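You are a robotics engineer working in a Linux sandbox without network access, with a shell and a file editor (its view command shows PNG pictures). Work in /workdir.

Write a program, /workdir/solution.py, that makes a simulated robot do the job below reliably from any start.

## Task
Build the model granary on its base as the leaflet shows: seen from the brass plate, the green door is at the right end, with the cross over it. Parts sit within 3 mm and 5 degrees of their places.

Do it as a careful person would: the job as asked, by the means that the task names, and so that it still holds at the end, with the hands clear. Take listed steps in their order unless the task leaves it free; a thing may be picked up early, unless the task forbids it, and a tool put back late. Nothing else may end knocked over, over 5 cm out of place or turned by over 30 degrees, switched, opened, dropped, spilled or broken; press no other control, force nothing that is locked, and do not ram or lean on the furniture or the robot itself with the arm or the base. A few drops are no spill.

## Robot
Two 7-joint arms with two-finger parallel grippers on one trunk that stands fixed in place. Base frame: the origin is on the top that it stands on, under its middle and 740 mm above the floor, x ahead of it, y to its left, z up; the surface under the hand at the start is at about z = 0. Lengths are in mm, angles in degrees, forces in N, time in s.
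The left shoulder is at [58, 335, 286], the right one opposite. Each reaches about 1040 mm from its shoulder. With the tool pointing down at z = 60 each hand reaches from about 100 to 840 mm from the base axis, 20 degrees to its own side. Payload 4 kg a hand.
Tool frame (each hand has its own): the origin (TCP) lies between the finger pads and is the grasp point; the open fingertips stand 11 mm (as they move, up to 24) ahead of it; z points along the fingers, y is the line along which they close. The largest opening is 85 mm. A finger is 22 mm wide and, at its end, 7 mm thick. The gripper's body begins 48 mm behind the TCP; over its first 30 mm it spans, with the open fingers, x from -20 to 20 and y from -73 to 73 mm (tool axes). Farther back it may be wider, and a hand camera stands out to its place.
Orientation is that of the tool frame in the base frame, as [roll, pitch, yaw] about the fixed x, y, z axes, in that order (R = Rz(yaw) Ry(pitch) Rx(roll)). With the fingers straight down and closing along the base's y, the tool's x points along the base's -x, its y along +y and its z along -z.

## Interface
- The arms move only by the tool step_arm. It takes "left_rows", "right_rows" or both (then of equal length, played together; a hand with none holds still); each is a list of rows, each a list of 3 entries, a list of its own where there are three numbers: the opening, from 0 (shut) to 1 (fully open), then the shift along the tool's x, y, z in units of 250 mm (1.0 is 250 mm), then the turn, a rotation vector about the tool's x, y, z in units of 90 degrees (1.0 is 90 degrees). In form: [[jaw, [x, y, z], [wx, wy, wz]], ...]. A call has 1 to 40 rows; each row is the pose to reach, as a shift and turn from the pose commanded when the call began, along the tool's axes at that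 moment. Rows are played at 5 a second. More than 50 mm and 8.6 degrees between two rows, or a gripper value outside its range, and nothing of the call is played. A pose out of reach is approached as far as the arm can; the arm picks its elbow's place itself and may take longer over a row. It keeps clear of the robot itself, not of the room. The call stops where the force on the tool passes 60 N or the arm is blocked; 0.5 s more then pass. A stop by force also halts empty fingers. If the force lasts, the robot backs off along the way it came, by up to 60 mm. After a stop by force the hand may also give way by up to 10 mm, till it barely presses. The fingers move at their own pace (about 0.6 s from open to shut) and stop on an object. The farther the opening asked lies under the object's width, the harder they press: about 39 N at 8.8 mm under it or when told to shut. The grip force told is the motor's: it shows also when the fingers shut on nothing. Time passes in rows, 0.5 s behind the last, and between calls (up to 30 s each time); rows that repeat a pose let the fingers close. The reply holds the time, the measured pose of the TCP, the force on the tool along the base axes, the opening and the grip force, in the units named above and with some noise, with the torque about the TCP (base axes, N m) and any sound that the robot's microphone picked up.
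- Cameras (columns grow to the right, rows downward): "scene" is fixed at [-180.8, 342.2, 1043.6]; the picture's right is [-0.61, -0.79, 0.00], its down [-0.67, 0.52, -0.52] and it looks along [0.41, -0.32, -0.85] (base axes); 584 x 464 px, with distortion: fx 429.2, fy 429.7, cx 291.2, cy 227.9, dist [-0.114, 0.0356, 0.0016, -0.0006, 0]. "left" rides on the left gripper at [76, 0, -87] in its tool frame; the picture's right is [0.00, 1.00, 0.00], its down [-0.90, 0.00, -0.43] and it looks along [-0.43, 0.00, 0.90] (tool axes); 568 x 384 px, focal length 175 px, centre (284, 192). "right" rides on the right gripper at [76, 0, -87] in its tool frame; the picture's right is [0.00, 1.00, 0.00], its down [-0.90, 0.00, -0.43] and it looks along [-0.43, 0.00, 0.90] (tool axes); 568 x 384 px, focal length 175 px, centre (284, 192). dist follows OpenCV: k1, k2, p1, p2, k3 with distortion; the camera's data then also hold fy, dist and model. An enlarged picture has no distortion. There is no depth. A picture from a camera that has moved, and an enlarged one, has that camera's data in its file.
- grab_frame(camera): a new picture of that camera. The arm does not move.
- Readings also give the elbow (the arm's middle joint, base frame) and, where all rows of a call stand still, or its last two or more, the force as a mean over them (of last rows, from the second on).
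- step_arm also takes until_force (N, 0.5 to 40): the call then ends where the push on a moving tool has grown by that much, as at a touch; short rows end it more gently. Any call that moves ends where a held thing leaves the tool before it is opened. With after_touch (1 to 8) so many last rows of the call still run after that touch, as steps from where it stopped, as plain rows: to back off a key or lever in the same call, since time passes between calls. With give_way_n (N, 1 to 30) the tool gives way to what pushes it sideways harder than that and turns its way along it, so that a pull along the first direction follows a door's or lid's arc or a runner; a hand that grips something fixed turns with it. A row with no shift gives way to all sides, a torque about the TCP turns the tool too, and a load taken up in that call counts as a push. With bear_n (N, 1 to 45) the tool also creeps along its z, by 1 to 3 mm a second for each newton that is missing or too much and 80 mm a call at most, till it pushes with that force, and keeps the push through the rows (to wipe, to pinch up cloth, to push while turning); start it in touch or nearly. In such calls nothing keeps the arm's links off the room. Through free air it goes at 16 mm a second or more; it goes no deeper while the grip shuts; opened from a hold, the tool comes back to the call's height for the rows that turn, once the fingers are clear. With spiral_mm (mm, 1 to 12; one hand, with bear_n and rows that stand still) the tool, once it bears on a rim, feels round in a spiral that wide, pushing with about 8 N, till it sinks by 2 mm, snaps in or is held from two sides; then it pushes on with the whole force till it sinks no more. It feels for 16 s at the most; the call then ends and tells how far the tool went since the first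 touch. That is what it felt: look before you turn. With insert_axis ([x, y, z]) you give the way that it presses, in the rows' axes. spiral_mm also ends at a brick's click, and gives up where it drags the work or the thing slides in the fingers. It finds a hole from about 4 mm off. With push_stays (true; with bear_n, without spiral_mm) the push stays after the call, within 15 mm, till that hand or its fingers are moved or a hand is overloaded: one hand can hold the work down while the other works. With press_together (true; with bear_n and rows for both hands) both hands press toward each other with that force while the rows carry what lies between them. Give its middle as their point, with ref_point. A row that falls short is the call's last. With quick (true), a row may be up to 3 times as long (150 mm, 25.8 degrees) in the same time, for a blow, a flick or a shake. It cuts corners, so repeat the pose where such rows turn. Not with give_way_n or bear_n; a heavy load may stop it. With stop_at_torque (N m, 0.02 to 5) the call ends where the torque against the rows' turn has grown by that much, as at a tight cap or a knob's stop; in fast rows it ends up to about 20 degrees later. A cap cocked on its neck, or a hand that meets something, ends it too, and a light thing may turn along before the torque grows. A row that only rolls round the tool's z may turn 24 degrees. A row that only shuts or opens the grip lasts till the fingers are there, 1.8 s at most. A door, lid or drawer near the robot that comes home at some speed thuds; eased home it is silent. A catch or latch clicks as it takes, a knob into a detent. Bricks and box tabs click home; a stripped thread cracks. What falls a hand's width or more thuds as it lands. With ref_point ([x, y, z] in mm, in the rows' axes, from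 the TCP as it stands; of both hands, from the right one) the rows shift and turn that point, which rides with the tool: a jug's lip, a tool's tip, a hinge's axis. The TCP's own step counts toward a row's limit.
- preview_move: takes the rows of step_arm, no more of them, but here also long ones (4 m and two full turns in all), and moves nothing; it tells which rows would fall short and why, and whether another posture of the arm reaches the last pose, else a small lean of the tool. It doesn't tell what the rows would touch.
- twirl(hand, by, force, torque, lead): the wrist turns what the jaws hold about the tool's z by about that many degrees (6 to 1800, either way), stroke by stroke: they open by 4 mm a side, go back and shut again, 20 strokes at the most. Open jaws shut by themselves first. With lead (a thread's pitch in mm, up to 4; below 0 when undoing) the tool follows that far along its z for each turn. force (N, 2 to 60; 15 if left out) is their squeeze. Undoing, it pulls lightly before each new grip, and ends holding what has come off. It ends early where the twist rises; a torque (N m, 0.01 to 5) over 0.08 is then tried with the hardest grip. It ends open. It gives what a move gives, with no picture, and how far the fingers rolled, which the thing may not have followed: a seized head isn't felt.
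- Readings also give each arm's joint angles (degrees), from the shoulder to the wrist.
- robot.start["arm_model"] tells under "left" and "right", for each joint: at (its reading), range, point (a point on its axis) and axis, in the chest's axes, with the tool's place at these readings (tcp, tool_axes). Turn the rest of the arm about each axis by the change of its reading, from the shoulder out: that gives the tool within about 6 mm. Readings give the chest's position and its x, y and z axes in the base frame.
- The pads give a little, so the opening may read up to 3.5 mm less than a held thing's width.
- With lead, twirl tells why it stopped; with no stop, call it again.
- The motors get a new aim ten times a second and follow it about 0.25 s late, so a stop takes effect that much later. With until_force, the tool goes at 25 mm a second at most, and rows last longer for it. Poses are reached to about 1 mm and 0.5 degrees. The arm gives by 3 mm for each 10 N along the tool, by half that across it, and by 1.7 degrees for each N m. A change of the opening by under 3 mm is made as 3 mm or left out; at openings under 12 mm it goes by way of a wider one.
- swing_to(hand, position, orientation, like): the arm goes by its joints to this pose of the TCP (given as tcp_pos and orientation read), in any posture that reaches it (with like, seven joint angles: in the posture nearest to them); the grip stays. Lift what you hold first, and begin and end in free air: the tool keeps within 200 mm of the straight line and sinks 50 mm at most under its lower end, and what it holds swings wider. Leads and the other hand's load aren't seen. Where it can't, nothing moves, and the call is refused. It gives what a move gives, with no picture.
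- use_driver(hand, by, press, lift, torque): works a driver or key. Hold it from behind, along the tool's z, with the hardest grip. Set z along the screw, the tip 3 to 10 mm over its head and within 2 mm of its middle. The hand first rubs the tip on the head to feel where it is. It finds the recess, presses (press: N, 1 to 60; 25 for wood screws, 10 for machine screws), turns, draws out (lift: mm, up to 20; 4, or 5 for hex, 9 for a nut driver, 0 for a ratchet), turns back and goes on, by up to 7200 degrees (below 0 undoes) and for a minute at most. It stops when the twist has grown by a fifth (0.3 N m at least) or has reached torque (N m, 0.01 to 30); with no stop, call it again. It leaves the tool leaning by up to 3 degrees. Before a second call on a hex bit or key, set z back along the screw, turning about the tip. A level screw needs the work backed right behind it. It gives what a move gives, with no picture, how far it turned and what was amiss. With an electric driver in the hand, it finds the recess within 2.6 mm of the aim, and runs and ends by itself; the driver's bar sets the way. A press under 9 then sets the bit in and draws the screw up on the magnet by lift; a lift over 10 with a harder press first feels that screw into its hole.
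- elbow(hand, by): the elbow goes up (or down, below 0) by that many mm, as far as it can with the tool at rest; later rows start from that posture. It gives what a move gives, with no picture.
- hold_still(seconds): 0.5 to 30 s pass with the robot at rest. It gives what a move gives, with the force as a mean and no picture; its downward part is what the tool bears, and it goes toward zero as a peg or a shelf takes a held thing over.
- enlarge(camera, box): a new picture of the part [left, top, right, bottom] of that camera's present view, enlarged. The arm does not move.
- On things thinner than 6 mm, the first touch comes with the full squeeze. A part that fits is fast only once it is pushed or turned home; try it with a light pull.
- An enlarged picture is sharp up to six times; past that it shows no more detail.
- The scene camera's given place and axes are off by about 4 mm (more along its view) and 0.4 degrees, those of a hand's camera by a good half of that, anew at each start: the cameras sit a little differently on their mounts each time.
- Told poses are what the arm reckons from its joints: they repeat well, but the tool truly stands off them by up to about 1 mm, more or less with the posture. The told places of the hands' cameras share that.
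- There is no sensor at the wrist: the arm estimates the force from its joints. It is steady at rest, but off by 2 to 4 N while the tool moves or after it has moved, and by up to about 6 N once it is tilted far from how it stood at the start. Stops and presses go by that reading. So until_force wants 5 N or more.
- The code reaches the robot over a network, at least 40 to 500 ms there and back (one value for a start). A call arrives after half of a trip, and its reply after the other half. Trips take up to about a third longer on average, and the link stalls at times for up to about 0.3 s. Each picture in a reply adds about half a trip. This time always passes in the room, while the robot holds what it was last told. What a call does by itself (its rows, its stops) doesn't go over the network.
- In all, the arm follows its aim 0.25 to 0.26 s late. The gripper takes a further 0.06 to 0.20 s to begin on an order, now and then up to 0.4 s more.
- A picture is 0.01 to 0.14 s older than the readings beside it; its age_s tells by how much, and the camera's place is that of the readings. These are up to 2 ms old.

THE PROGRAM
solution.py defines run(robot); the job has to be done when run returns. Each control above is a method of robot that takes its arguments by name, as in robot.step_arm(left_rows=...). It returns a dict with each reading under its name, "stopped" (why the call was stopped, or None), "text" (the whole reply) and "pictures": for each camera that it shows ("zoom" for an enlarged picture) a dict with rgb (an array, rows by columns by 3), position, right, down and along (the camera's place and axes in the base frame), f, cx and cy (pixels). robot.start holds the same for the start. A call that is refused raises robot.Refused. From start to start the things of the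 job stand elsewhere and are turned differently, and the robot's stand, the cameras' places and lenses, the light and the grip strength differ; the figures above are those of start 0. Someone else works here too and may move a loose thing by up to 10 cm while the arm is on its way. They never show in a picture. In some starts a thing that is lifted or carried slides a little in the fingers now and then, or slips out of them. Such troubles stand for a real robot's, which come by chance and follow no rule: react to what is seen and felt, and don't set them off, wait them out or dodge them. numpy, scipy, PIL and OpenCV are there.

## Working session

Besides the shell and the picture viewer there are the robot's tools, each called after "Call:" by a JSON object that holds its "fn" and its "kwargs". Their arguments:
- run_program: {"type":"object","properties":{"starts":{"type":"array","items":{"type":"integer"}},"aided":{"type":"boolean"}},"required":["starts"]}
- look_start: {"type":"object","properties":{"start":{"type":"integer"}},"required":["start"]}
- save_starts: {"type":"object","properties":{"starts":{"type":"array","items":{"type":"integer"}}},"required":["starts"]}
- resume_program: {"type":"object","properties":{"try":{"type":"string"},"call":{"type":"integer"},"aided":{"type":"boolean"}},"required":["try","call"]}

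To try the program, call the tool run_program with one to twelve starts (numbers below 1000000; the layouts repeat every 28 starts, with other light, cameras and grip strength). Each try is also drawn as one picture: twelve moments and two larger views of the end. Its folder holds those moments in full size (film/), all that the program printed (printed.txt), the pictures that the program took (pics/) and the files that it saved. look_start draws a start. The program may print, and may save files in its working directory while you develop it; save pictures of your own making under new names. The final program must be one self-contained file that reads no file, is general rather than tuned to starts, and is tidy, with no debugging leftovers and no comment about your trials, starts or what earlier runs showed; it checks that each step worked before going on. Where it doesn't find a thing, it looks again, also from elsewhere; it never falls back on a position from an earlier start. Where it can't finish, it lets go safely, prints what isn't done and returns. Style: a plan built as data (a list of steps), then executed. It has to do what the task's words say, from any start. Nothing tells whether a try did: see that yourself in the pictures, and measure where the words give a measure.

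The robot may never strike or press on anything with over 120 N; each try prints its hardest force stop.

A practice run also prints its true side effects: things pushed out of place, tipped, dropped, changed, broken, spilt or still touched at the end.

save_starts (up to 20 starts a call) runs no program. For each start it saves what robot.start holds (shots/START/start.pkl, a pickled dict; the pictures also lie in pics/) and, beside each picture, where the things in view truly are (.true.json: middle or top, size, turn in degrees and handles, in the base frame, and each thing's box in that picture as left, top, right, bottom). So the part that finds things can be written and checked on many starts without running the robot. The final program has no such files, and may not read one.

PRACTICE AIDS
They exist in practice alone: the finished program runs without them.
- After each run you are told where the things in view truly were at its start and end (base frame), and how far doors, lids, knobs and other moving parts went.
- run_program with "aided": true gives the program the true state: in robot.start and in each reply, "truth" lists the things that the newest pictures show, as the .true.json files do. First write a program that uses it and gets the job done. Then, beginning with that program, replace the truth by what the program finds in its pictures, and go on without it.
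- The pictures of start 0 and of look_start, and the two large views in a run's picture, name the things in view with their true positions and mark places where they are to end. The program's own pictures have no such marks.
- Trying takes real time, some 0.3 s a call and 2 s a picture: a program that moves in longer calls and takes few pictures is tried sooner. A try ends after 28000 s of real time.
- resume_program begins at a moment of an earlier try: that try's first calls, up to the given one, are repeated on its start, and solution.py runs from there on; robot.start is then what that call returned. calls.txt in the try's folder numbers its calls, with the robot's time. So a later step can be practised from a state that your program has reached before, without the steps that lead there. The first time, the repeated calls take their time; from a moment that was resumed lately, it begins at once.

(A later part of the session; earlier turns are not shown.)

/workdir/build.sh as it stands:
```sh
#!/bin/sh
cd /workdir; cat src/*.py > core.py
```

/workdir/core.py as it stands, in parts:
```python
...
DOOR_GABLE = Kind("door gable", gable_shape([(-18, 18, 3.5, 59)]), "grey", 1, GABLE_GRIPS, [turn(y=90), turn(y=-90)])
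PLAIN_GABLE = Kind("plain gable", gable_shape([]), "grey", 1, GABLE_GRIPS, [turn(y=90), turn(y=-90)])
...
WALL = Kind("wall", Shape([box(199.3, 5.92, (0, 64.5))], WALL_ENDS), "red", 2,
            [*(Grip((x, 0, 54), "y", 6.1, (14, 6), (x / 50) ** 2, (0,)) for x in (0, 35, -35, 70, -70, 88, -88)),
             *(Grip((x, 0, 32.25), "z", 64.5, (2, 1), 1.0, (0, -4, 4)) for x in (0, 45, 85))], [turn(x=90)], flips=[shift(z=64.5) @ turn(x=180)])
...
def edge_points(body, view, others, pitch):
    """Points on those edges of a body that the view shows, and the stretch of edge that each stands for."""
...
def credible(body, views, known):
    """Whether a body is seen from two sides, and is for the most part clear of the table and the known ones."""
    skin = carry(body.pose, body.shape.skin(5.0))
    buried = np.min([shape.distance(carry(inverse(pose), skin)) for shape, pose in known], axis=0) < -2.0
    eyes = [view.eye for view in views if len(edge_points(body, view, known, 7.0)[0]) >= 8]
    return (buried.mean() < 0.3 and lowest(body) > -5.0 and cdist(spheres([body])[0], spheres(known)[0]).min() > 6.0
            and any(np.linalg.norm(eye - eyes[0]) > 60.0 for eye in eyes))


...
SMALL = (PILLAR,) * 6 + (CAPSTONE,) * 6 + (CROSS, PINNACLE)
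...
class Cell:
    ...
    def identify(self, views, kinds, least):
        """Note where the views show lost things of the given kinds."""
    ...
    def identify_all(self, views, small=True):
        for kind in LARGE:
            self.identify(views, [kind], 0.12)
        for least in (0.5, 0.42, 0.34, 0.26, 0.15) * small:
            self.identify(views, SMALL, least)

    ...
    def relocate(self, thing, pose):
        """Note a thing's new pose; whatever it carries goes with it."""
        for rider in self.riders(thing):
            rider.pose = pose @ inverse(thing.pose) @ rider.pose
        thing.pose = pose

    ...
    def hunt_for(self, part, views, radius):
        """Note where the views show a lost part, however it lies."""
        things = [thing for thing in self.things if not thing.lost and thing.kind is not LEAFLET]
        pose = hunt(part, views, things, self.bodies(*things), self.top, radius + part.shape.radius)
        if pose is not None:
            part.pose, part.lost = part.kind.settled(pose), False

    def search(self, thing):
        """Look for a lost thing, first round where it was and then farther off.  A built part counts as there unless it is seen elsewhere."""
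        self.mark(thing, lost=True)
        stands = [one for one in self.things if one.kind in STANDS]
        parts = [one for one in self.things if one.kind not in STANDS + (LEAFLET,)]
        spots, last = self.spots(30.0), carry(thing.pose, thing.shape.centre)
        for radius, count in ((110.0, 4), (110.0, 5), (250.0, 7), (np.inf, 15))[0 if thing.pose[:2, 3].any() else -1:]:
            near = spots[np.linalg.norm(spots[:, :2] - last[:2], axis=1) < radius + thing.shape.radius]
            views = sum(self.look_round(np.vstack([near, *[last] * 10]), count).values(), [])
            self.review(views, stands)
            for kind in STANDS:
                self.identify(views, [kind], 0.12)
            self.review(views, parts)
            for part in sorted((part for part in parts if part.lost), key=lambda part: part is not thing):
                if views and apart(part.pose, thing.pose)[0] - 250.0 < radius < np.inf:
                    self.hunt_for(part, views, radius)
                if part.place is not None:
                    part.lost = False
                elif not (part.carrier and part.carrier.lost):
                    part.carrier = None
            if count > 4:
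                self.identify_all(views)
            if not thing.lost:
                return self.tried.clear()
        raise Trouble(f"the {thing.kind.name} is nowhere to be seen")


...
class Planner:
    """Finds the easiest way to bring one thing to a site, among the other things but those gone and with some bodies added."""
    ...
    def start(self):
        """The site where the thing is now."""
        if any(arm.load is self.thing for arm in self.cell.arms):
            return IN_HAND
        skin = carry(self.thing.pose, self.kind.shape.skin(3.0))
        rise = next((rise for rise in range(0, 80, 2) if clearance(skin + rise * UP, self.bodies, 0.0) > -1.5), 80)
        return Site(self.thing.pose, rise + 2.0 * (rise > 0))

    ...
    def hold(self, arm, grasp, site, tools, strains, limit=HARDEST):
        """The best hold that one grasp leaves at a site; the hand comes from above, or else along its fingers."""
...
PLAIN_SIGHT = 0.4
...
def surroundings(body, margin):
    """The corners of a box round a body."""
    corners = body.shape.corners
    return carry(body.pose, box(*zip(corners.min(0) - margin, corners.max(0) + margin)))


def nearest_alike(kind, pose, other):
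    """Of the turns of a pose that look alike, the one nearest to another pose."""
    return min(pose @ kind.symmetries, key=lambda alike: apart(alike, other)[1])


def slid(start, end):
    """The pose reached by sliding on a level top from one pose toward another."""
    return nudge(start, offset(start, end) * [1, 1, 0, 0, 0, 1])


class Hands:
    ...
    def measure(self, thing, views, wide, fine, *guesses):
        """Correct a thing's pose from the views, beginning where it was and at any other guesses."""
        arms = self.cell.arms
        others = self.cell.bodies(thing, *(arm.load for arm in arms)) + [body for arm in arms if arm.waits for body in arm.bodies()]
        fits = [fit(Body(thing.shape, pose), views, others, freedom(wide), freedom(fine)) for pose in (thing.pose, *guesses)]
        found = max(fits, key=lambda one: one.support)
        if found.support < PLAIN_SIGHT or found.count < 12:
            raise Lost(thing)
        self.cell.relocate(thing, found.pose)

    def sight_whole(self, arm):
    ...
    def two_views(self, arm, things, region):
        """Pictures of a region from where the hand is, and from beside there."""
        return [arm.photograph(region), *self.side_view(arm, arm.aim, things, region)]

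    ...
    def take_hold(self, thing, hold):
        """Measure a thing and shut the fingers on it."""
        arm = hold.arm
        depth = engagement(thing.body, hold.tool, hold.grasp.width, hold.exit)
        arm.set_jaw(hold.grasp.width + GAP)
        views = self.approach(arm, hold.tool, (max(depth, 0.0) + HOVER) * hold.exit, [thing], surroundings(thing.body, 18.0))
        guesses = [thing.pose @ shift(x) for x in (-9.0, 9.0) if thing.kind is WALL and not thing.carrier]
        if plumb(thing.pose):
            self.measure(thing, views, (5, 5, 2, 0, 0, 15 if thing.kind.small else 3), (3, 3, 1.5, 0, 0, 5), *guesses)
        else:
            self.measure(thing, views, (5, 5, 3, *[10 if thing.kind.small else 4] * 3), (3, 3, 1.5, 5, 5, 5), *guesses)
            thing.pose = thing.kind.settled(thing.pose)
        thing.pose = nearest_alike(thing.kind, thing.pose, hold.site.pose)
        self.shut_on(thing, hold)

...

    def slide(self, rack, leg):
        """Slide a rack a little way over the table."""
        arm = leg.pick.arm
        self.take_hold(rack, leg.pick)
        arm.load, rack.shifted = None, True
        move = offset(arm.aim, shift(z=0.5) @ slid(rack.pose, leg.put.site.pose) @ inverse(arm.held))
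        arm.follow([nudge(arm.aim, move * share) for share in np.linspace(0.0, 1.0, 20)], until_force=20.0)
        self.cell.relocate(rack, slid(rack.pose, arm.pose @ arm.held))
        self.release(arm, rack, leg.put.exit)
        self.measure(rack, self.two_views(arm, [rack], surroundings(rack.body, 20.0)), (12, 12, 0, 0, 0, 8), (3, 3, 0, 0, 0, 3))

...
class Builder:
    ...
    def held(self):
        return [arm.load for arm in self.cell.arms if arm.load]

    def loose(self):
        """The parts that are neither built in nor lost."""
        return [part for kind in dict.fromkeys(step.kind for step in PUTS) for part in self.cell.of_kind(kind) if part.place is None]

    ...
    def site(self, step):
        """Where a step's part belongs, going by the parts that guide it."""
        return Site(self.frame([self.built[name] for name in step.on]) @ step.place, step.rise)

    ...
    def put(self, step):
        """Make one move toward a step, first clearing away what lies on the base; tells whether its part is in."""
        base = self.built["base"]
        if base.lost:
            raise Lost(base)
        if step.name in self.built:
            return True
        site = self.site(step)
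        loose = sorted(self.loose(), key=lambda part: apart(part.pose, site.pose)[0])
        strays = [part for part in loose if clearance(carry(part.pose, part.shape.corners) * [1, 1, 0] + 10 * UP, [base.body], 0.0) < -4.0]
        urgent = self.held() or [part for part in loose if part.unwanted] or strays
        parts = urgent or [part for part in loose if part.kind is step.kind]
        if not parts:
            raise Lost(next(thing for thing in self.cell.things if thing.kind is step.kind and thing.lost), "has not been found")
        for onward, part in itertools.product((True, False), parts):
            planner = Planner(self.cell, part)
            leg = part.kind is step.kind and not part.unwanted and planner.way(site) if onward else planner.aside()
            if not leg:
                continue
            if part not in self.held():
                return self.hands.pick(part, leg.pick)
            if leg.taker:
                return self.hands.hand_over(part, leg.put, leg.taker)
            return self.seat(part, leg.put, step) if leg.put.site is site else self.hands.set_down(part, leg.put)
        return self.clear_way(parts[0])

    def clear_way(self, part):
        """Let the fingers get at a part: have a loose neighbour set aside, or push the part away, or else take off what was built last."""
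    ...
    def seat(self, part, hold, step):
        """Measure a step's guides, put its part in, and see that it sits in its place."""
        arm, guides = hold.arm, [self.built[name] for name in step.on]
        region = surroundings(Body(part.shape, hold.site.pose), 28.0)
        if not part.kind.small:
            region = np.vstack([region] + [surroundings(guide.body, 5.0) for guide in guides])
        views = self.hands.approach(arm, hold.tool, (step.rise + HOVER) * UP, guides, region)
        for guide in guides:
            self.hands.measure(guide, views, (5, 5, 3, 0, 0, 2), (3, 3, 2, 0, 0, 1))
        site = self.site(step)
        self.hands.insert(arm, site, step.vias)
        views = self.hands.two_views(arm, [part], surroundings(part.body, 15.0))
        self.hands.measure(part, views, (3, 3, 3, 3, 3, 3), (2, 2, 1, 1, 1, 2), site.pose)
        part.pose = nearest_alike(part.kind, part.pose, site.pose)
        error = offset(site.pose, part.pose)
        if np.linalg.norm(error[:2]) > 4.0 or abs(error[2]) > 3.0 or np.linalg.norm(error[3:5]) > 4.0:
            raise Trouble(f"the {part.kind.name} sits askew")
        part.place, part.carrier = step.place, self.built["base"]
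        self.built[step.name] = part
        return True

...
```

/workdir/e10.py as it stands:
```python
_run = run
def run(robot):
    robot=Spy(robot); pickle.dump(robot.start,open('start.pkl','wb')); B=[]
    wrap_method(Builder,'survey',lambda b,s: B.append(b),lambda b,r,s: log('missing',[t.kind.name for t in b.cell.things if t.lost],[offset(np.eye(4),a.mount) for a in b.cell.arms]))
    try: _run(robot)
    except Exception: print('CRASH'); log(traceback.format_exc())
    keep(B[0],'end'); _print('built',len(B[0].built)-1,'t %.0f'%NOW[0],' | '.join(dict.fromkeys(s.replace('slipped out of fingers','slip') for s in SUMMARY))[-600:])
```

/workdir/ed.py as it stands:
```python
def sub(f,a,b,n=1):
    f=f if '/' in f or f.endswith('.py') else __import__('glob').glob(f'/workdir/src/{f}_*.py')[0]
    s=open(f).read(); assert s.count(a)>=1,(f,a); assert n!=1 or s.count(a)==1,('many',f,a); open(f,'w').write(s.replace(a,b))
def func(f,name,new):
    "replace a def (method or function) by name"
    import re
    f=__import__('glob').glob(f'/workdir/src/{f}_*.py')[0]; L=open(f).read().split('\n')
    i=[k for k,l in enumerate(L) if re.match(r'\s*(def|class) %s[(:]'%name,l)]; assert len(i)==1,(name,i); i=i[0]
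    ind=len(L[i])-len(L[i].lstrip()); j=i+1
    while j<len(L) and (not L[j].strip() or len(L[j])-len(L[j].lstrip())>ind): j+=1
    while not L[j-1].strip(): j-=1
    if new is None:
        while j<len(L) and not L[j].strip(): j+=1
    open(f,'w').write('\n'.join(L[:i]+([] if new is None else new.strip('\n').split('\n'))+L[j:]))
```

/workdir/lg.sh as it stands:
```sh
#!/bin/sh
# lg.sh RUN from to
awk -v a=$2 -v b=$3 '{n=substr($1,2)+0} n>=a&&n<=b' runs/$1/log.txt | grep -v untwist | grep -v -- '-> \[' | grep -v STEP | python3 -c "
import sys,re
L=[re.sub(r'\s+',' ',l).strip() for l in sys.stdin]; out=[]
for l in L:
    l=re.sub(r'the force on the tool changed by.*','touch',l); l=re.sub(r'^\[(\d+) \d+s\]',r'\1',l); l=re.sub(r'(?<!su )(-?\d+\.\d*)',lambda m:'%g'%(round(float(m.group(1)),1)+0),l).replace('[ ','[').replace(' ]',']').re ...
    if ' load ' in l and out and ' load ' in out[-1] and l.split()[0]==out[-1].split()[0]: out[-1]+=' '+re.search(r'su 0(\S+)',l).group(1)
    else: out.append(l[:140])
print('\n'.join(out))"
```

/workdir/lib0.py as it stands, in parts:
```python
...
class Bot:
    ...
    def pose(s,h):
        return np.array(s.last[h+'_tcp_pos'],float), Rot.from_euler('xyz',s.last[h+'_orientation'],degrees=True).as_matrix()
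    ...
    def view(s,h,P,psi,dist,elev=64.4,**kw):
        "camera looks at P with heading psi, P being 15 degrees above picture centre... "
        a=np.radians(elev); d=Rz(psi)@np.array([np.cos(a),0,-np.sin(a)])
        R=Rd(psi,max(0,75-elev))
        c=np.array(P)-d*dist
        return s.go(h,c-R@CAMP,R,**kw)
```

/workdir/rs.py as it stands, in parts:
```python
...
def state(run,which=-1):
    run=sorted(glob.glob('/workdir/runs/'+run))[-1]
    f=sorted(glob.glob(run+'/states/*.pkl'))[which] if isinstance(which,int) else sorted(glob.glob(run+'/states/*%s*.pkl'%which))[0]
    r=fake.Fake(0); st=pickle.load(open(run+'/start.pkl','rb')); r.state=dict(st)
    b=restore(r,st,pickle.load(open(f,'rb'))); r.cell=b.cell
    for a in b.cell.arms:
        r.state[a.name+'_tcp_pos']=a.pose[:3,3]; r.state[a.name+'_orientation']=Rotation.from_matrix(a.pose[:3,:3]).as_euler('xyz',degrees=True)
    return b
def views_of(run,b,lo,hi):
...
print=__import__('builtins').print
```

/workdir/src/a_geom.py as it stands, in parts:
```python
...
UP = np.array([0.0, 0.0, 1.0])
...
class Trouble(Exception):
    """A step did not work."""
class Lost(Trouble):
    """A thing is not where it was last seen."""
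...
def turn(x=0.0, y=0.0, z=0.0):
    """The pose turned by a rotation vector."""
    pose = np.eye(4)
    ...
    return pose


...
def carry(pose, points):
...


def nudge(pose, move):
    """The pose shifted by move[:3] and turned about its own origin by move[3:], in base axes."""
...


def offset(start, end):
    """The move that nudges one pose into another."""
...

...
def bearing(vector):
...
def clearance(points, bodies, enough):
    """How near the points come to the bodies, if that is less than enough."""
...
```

```bash
cd /workdir && python3 - <<'E'
from ed import *
sub('k','''        found = max(fits, key=lambda one: one.support)
        if found.support < PLAIN_SIGHT or found.count < 12:
            raise Lost(thing)
        self.cell.relocate(thing, found.pose)
''','''        found = max(fits, key=lambda one: one.support + 0.03 * (one is fits[0]))
        if found.support < PLAIN_SIGHT or found.count < 12:
            raise Lost(thing)
        self.cell.relocate(thing, found.pose if thing.place is None else slid(thing.place, found.pose))
''')
sub('k','''    return nudge(start, offset(start, end) * [1, 1, 0, 0, 0, 1])
''','''    return nudge(start, offset(start, end) * [1, 1, 0, 0, 0, 1])
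''')
sub('k','if thing.kind is WALL and not thing.carrier]','if thing.kind is WALL and not thing.carrier and hold.site.rise < 30.0]')
sub('i','''        rise = next((rise for rise in range(0, 80, 2) if clearance(skin + rise * UP, self.bodies, 0.0) > -1.5), 80)
        return Site''','''        sideways = 5.0 * turn(z=bearing(self.thing.pose[:, 0]))[:3, :2].T

        def free(rise):
            return all(any(clearance(skin + rise * UP + sign * way, self.bodies, 0.0) > -1.5 for sign in (1, -1)) for way in (0.0, *sideways))

        rise = next(filter(free, range(0, 80, 2)), 80)
        return Site''')
sub('l','''        views = self.hands.two_views(arm, [part], surroundings(part.body, 15.0))
        self.hands.measure(part, views, (3, 3, 3, 3, 3, 3), (2, 2, 1, 1, 1, 2), site.pose)
        part.pose = nearest_alike(part.kind, part.pose, site.pose)
        error = offset(site.pose, part.pose)
        if np.linalg.norm(error[:2]) > 4.0 or abs(error[2]) > 3.0 or np.linalg.norm(error[3:5]) > 4.0:
            raise Trouble(f"the {part.kind.name} sits askew")
        part.place, part.carrier = step.place, self.built["base"]
''','''        if not any(self.hands.sits_true(arm, part, site.pose) for _ in range(2)):
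            raise Trouble(f"the {part.kind.name} sits askew")
        part.pose, part.place, part.carrier = slid(step.place, part.pose), step.place, self.built["base"]
''')
sub('k','''    def slide(self, rack, leg):''','''    def sits_true(self, arm, part, place):
        """Whether a part is seen to sit level and right down in its place."""
        self.measure(part, self.two_views(arm, [part], surroundings(part.body, 15.0)), (3, 3, 3, 3, 3, 3), (2, 2, 1, 1, 1, 2), place)
        part.pose = nearest_alike(part.kind, part.pose, place)
        error = offset(place, part.pose)
        return max(np.linalg.norm(error[:2]), abs(error[2]), np.linalg.norm(error[3:5])) < 4.0

    def slide(self, rack, leg):''')
sub('l','return self.clear_way(parts[0])','return self.clear_way(max(parts, key=lambda part: carry(part.pose, part.shape.centre)[2] // 4.0))')
sub('h','((110.0, 4), (110.0, 5), (250.0, 7), (np.inf, 15))','((110.0, 4), (110.0, 5), (250.0, 7), (420.0, 10), (np.inf, 15))')
sub('h','''            self.identify(views, SMALL, least)''','''            self.identify(views, (*SMALL, DOOR_GABLE, PLAIN_GABLE, WALL), least)''')
sub('g','''    eyes = [view.eye for view in views if len(edge_points(body, view, known, 7.0)[0]) >= 8]
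''','''    counts = [[len(edge_points(body, view, others, 7.0)[0]) for others in (known, [])] for view in views]
    eyes = [view.eye for view, (seen, whole) in zip(views, counts) if seen >= max(8, 0.4 * whole)]
''')
E
grep -n "def offset" -A12 src/a_geom.py; grep -n "def nudge" -A10 src/a_geom.py; sh build.sh; ./lg.sh 027_start3 0 2000 | grep -n -E "SLIP|search|found|PRINT" | head -20
```

```text
68:def offset(start, end):
69-    """The move that nudges one pose into another."""
70-    spin = Rotation.from_matrix(end[:3, :3] @ start[:3, :3].T).as_rotvec(degrees=True)
71-    return np.concatenate([end[:3, 3] - start[:3, 3], spin])
72-
73-
74-def apart(start, end):
75-    """Distance and angle between two poses."""
76-    move = offset(start, end)
77-    return np.linalg.norm(move[:3]), np.linalg.norm(move[3:])
78-
79-
80-def plumb(pose):
61:def nudge(pose, move):
62-    """The pose shifted by move[:3] and turned about its own origin by move[3:], in base axes."""
63-    moved = turn(*move[3:]) @ pose
64-    moved[:3, 3] = pose[:3, 3] + move[:3]
65-    return moved
66-
67-
68-def offset(start, end):
69-    """The move that nudges one pose into another."""
70-    spin = Rotation.from_matrix(end[:3, :3] @ start[:3, :3].T).as_rotvec(degrees=True)
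71-    return np.concatenate([end[:3, 3] - start[:3, 3], spin])
36:175 SLIP pillar at [293.2 1.5 129] width 11.7
37:175 PRINT pillar 3: the pillar slipped out of the fingers
38:177 search pillar [293.2 1.5 129]
39:198 found pillar [261.7 -28.6 11.2] up [-0.9 -0.5 0] lost []
115:391 SLIP capstone at [234.6 151.9 126] width 32.5
116:391 PRINT capstone 2: the capstone slipped out of the fingers
117:393 search capstone [234.6 151.9 126]
118:414 found capstone [237.1 153.2 23.4] up [0 0 1] lost []
144:469 SLIP capstone at [489.6 326.3 161.8] width 32
145:469 PRINT capstone 3: the capstone slipped out of the fingers
146:471 search capstone [489.6 326.3 161.8]
147:486 found capstone [472.3 340.8 8.7] up [-0.3 0.1 0.9] lost []
188:580 SLIP capstone at [465.9 386.2 127.5] width 31.7
189:580 PRINT capstone 5: the capstone slipped out of the fingers
190:582 search capstone [465.9 386.2 127.5]
191:597 found capstone [439 447.7 10.5] up [0 0 -1] lost []
265:790 SLIP plain gable at [260.5 70.9 173.8] width 6.8
266:790 PRINT plain gable: the plain gable slipped out of the fingers
267:792 search plain gable [260.5 70.9 173.8]
268:943 PRINT plain gable: the plain gable is nowhere to be seen
```

```bash
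cd /workdir && cat res.py e15.py; ls runs/027_start3/states | tail -4; ls runs/034_start1/states | head -20; df -h . | tail -1; du -sh runs
```

```text
"res.py RUN CALL tail.py : solution.py that goes on from a saved state (for resume_program)"
import sys,glob,pickle,zlib,base64,cv2
run='/workdir/runs/'+sys.argv[1]; st=pickle.load(open(run+'/start.pkl','rb')); st.pop('truth',None)
for p in st['pictures'].values(): p['rgb']=cv2.imencode('.jpg',p['rgb'])[1]
S=pickle.load(open(sorted(glob.glob(run+'/states/%04d_*'%int(sys.argv[2])))[0],'rb'))
blob=base64.b64encode(zlib.compress(pickle.dumps((st,S))))
open('/workdir/solution.py','w').write(open('/workdir/core.py').read()+open('/workdir/devlog.py').read()+'''
def resumed(robot):
    st,S=pickle.loads(zlib.decompress(base64.b64decode(%r)))
    for p in st['pictures'].values(): p['rgb']=cv2.imdecode(p['rgb'],-1)
    pickle.dump(st,open('start.pkl','wb'))
    return restore(Spy(robot),st,S)
'''%blob+''.join(open(f).read() for f in sys.argv[3:]))
def run(robot):
    "go on with the work from the saved state, for a few steps"
    global PLAN
    b=resumed(robot); PLAN=PLAN[:b.done+STEPS]
    try: b.work()
    except Trouble as e: print('STOP',e)
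    except Exception: print('CRASH'); log(traceback.format_exc())
    keep(b,'end'); _print('built',len(b.built)-1,'t %.0f'%NOW[0],' | '.join(SUMMARY)[-600:])
STEPS=1
0943_plain_gable.pkl
0943_recover.pkl
0989_plain_gable.pkl
0993_end.pkl
0978_back_wall.pkl
0995_back_wall.pkl
1016_back_wall.pkl
1038_back_wall.pkl
1058_back_wall.pkl
1081_back_wall.pkl
1094_back_wall.pkl
1111_back_wall.pkl
1118_recover.pkl
1136_back_wall.pkl
1155_back_wall.pkl
1163_recover.pkl
1183_back_wall.pkl
1190_recover.pkl
1210_pillar_5.pkl
1221_pillar_5.pkl
1228_pillar_5.pkl
1236_recover.pkl
1256_pillar_5.pkl
1272_pillar_5.pkl
/dev/vda        252G  7.2G   74G   9% /
5.5G	runs
```

```bash
cd /workdir && cat rs.py; ./lg.sh 027_start3 790 993 | tail -12; ls runs/027_start3/views | awk -F. '$1>790' | tr '\n' ' ' | sed 's/.pkl//g'
```

```text
"offline: restore a saved state with the fake robot"
import sys,glob,pickle
src=open('/workdir/core.py').read()+open('/workdir/devlog.py').read()
exec(compile(src,'core+devlog','exec'))
log=lambda *a: None
import fake
SAVE[0]=False
def state(run,which=-1):
    run=sorted(glob.glob('/workdir/runs/'+run))[-1]
    f=sorted(glob.glob(run+'/states/*.pkl'))[which] if isinstance(which,int) else sorted(glob.glob(run+'/states/*%s*.pkl'%which))[0]
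    r=fake.Fake(0); st=pickle.load(open(run+'/start.pkl','rb')); r.state=dict(st)
    b=restore(r,st,pickle.load(open(f,'rb'))); r.cell=b.cell
    for a in b.cell.arms:
        r.state[a.name+'_tcp_pos']=a.pose[:3,3]; r.state[a.name+'_orientation']=Rotation.from_matrix(a.pose[:3,:3]).as_euler('xyz',degrees=True)
    return b
def views_of(run,b,lo,hi):
    run=sorted(glob.glob('/workdir/runs/'+run))[-1]; c=b.cell; W={a:[] for a in c.arms}
    old=[(a.pose,a.elbow,a.width) for a in c.arms]
    for f in sorted(glob.glob(run+'/views/*.pkl')):
        if lo<=int(f[-8:-4])<=hi:
            d=pickle.load(open(f,'rb')); P=d['pose']; arm=[a for a in c.arms if a.name==d['hand']][0]
            v=View(dict(rgb=cv2.imdecode(d['jpg'],-1),right=P[:3,0],down=P[:3,1],along=P[:3,2],position=P[:3,3],f=d['focus'],cx=d['centre'][0]+.5,cy=d['centre'][1]+.5),arm.mount,[Body(s,d['tool']) for s in gripper(d['width'])])
            v.tint=arm.tint; v.extra=d; v.name='%d %s'%(d['n'],d['hand'])
            for a,(p,e,w) in zip(c.arms,d['arms']): a.pose,a.elbow,a.width=p,e,w
            W[arm].append(c.screened(arm,v))
    for a,(p,e,w) in zip(c.arms,old): a.pose,a.elbow,a.width=p,e,w
    return W
def crops(V,p,bodies,half=45,sc=3,n=4,images=None):
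    import dev; ims=[]
    for k,v in enumerate(V):
        u=v.project(np.array(p,float))
        if v.shows(u,5):
            if images is not None: keep=v.rgb; v.rgb=(np.clip(images[k]@np.array([[0,1,0],[1,0,0],[1,1,0],[1,1,1.]]),0,1)*255).astype(np.uint8)
            im=cv2.copyMakeBorder(dev.draw(v,bodies,sc=sc),half*sc,half*sc,half*sc,half*sc,cv2.BORDER_CONSTANT); x,y=(u*sc).astype(int)
            if images is not None: v.rgb=keep
            im=im[y:y+2*half*sc,x:x+2*half*sc].copy(); cv2.putText(im,v.name,(3,14),0,.5,(255,0,255),1); ims.append(im)
    return ims
print=__import__('builtins').print
790 PRINT plain gable: the plain gable slipped out of the fingers
792 search plain gable [260.5 70.9 173.8]
943 PRINT plain gable: the plain gable is nowhere to be seen
943 PRINT plain gable: the plain gable has not been found
945 search plain gable [260.5 70.9 173.8]
989 found plain gable [292 87.6 31.6] up [0.9 -0.3 0] lost []
989 PRINT plain gable: the plain gable cannot be
989 PRINT plain gable: the plain gable cannot be
989 PRINT plain gable: the plain gable cannot be
989 PRINT plain gable: the plain gable cannot be
989 PRINT plain gable: the plain gable cannot be
989 PRINT Stopped: no way is left for plain gable. Not done: plain gable, front wall, back wall, centring the floor, roof, cross, pinnacle, 
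0795 0803 0806 0807 0811 0812 0815 0816 0819 0824 0828 0829 0840 0841 0845 0848 0849 0857 0858 0861 0862 0866 0867 0870 0871 0874 0875 0878 0879 0882 0883 0886 0887 0890 0891 0895 0896 0900 0901 0904 0905 0909 0910 0914 0915 0921 0922 0925 0926 0929 0930 0934 0935 0938 0939 0942 0943 0948 0949 0954 0961 0965 0966 0969 0970 0974 0981 0984 0985 0988 0989 
```

```bash
cd /workdir && cat > t71.py <<'E'
from rs import *
import time, resource
b=state('027_start3','0790_recover'); c=b.cell
g=[t for t in c.things if t.kind is PLAIN_GABLE][0]; g.lost=True; p0=g.pose.copy()
V=sum(views_of('027_start3',b,878,943).values(),[]); print(len(V))
t=time.time(); c.identify_all(V); print('identify',g.lost,g.pose[:3,3],g.pose[:3,2],time.time()-t)
g.lost=True; g.pose=p0; t=time.time(); c.hunt_for(g,V,420.); print('hunt',g.lost,g.pose[:3,3],g.pose[:3,2],time.time()-t)
V=sum(views_of('027_start3',b,948,989).values(),[]); print(len(V))
g.lost=True; g.pose=p0; t=time.time(); c.hunt_for(g,V[-8:],110.); print('hunt',g.lost,g.pose[:3,3],g.pose[:3,2],time.time()-t)
print(resource.getrusage(resource.RUSAGE_SELF).ru_maxrss/1e3)
E
export OMP_NUM_THREADS=1; python3 t71.py
```

```text
30
identify False [  74.5  -243.21    7.98] [ 0.98  0.19 -0.  ] 2.7237513065338135
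hunt False [  74.87 -243.8     8.  ] [ 0.98  0.2  -0.  ] 17.841113805770874
14
hunt True [260.52  70.88 173.84] [0. 0. 1.] 5.7343833446502686
531.3
```

```bash
cd /workdir && python3 - <<'E'
from ed import *
sub('h','(250.0, 7), (420.0, 10), (np.inf, 15))','(250.0, 7), (np.inf, 15))')
E
sh build.sh; cat > t72.py <<'E'
from rs import *
import time
for run,w in (('034_start1','1058_back'),('027_start3','_pillar_1'),('027_start4',-1),('027_start0',-1)):
    b=state(run,w); c=b.cell; t=time.time()
    print(run,[(t.kind.name[:6],int(Planner(c,t).start.rise)) for t in b.loose() if t not in b.held()],round(time.time()-t,1))
E
export OMP_NUM_THREADS=1; python3 t72.py; cat sim.py | head -40
```

```text
034_start1 [('wall', 68), ('roof', 0), ('cross', 0), ('pinnac', 0)] 1.2
027_start3 [('pillar', 0), ('pillar', 0), ('pillar', 0), ('pillar', 0), ('pillar', 0), ('pillar', 0), ('capsto', 0), ('capsto', 0), ('capsto', 0), ('capsto', 0), ('capsto', 0), ('capsto', 0), ('floor', 0), ('door g', 12), ('plain ', 12), ('wall', 12), ('wall', 12), ('roof', 0), ('cross', 0), ('pinnac', 0)] 2.7
027_start4 [('cross', 0), ('pinnac', 0)] 0.3
027_start0 [('wall', 12), ('wall', 6), ('roof', 0), ('cross', 0), ('pinnac', 0)] 0.7
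"offline: the whole plan with a kinematic robot and no vision. sim.py LAYOUT.. ; layouts come from lay/N.pkl"
from rs import *
import rs, dev
def layout(n):
    S=pickle.load(open(f'/workdir/lay/{n}.pkl','rb')); r=fake.Fake(0); r.state=dict(S['start'])
    b=restore(r,S['start'],S['state']); r.cell=c=b.cell
    for a in c.arms:
        a.lens[:3,:3]=Rotation.from_matrix(a.lens[:3,:3]).as_matrix(); a.aim=a.pose=c.rests[a]; a.joints=np.zeros(7); a.shunned=[]
        r.state[a.name+'_tcp_pos']=a.pose[:3,3]; r.state[a.name+'_orientation']=Rotation.from_matrix(a.pose[:3,:3]).as_euler('xyz',degrees=True); r.state[a.name+'_joint angles']=[0]*7
    return b
OUT=[]
Hands.measure=lambda *a,**k: None
Hands.measure_load=lambda *a,**k: None
Hands.tell_tenon=lambda *a: None
_centre=Builder.centre
Builder.centre=lambda s,st: _centre(s,st._replace(within=-1))
rs.keep=lambda *a: None
rs.print=lambda *a: OUT.append('['+' '.join(map(str,a)).replace('the ','')+']')
def pre(s,part,h): h.arm.block=h.grasp.width; OUT.append('%s:%s%.0f/%.0f'%(part.kind.name[:3],h.arm.name[0],h.cost,tilt_of(h.tool))+'x'*(h.exit is not UP)) if h.cost>3 or part.kind.cargo or '-v' in sys.argv else None
wrap_method(Hands,'shut_on',pre)
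wrap_method(Hands,'release',lambda s,arm,*a: setattr(arm,'block',0))
wrap_method(Hands,'slide',lambda s,rack,leg: OUT.append('SLIDE'+str(offset(rack.pose,leg.put.site.pose)[[0,1,5]].round())))
wrap_method(Hands,'set_down',lambda s,part,h: OUT.append('DOWN '+part.kind.name[:3]+str(h.site.pose[:2,3].round())+('' if h.site.pose[2,2]>.9 else 'lying')))
wrap_method(Hands,'hand_over',lambda s,part,g,t: OUT.append('PASS '+part.kind.name[:3]+str(g.tool[:3,3].round())+'%.0f>%.0f'%(g.grasp.width,t.grasp.width)))
wrap_method(Builder,'clear_way',lambda s,part: OUT.append('CLEAR '+part.kind.name[:3]))
_explore=explore
def explore(*a):
    t=time.time()
    for v in _explore(*a): OUT.append('rrt%d/%.0fs'%(len(v),time.time()-t)); yield v
    OUT.append('rrtX/%.0fs'%(time.time()-t))
rs.explore=explore
def go(b,name):
    OUT.clear(); t=time.time()
    try: b.work()
    except Trouble as e: OUT.append('FAIL '+str(e))
    print(name,'%.0fs'%(time.time()-t),' '.join(k for i,k in enumerate(OUT) if i==0 or k!=OUT[i-1])[:700],flush=True)
if __name__=='__main__':
  for n in [a for a in sys.argv[1:] if a[0]!='-']:
    b=layout(n); b.done=1; go(b,n)
```

```bash
cd /workdir && cat core.py devlog.py e10.py > solution.py && tar czf bak/035.tgz src
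```

```text
(no output)
```

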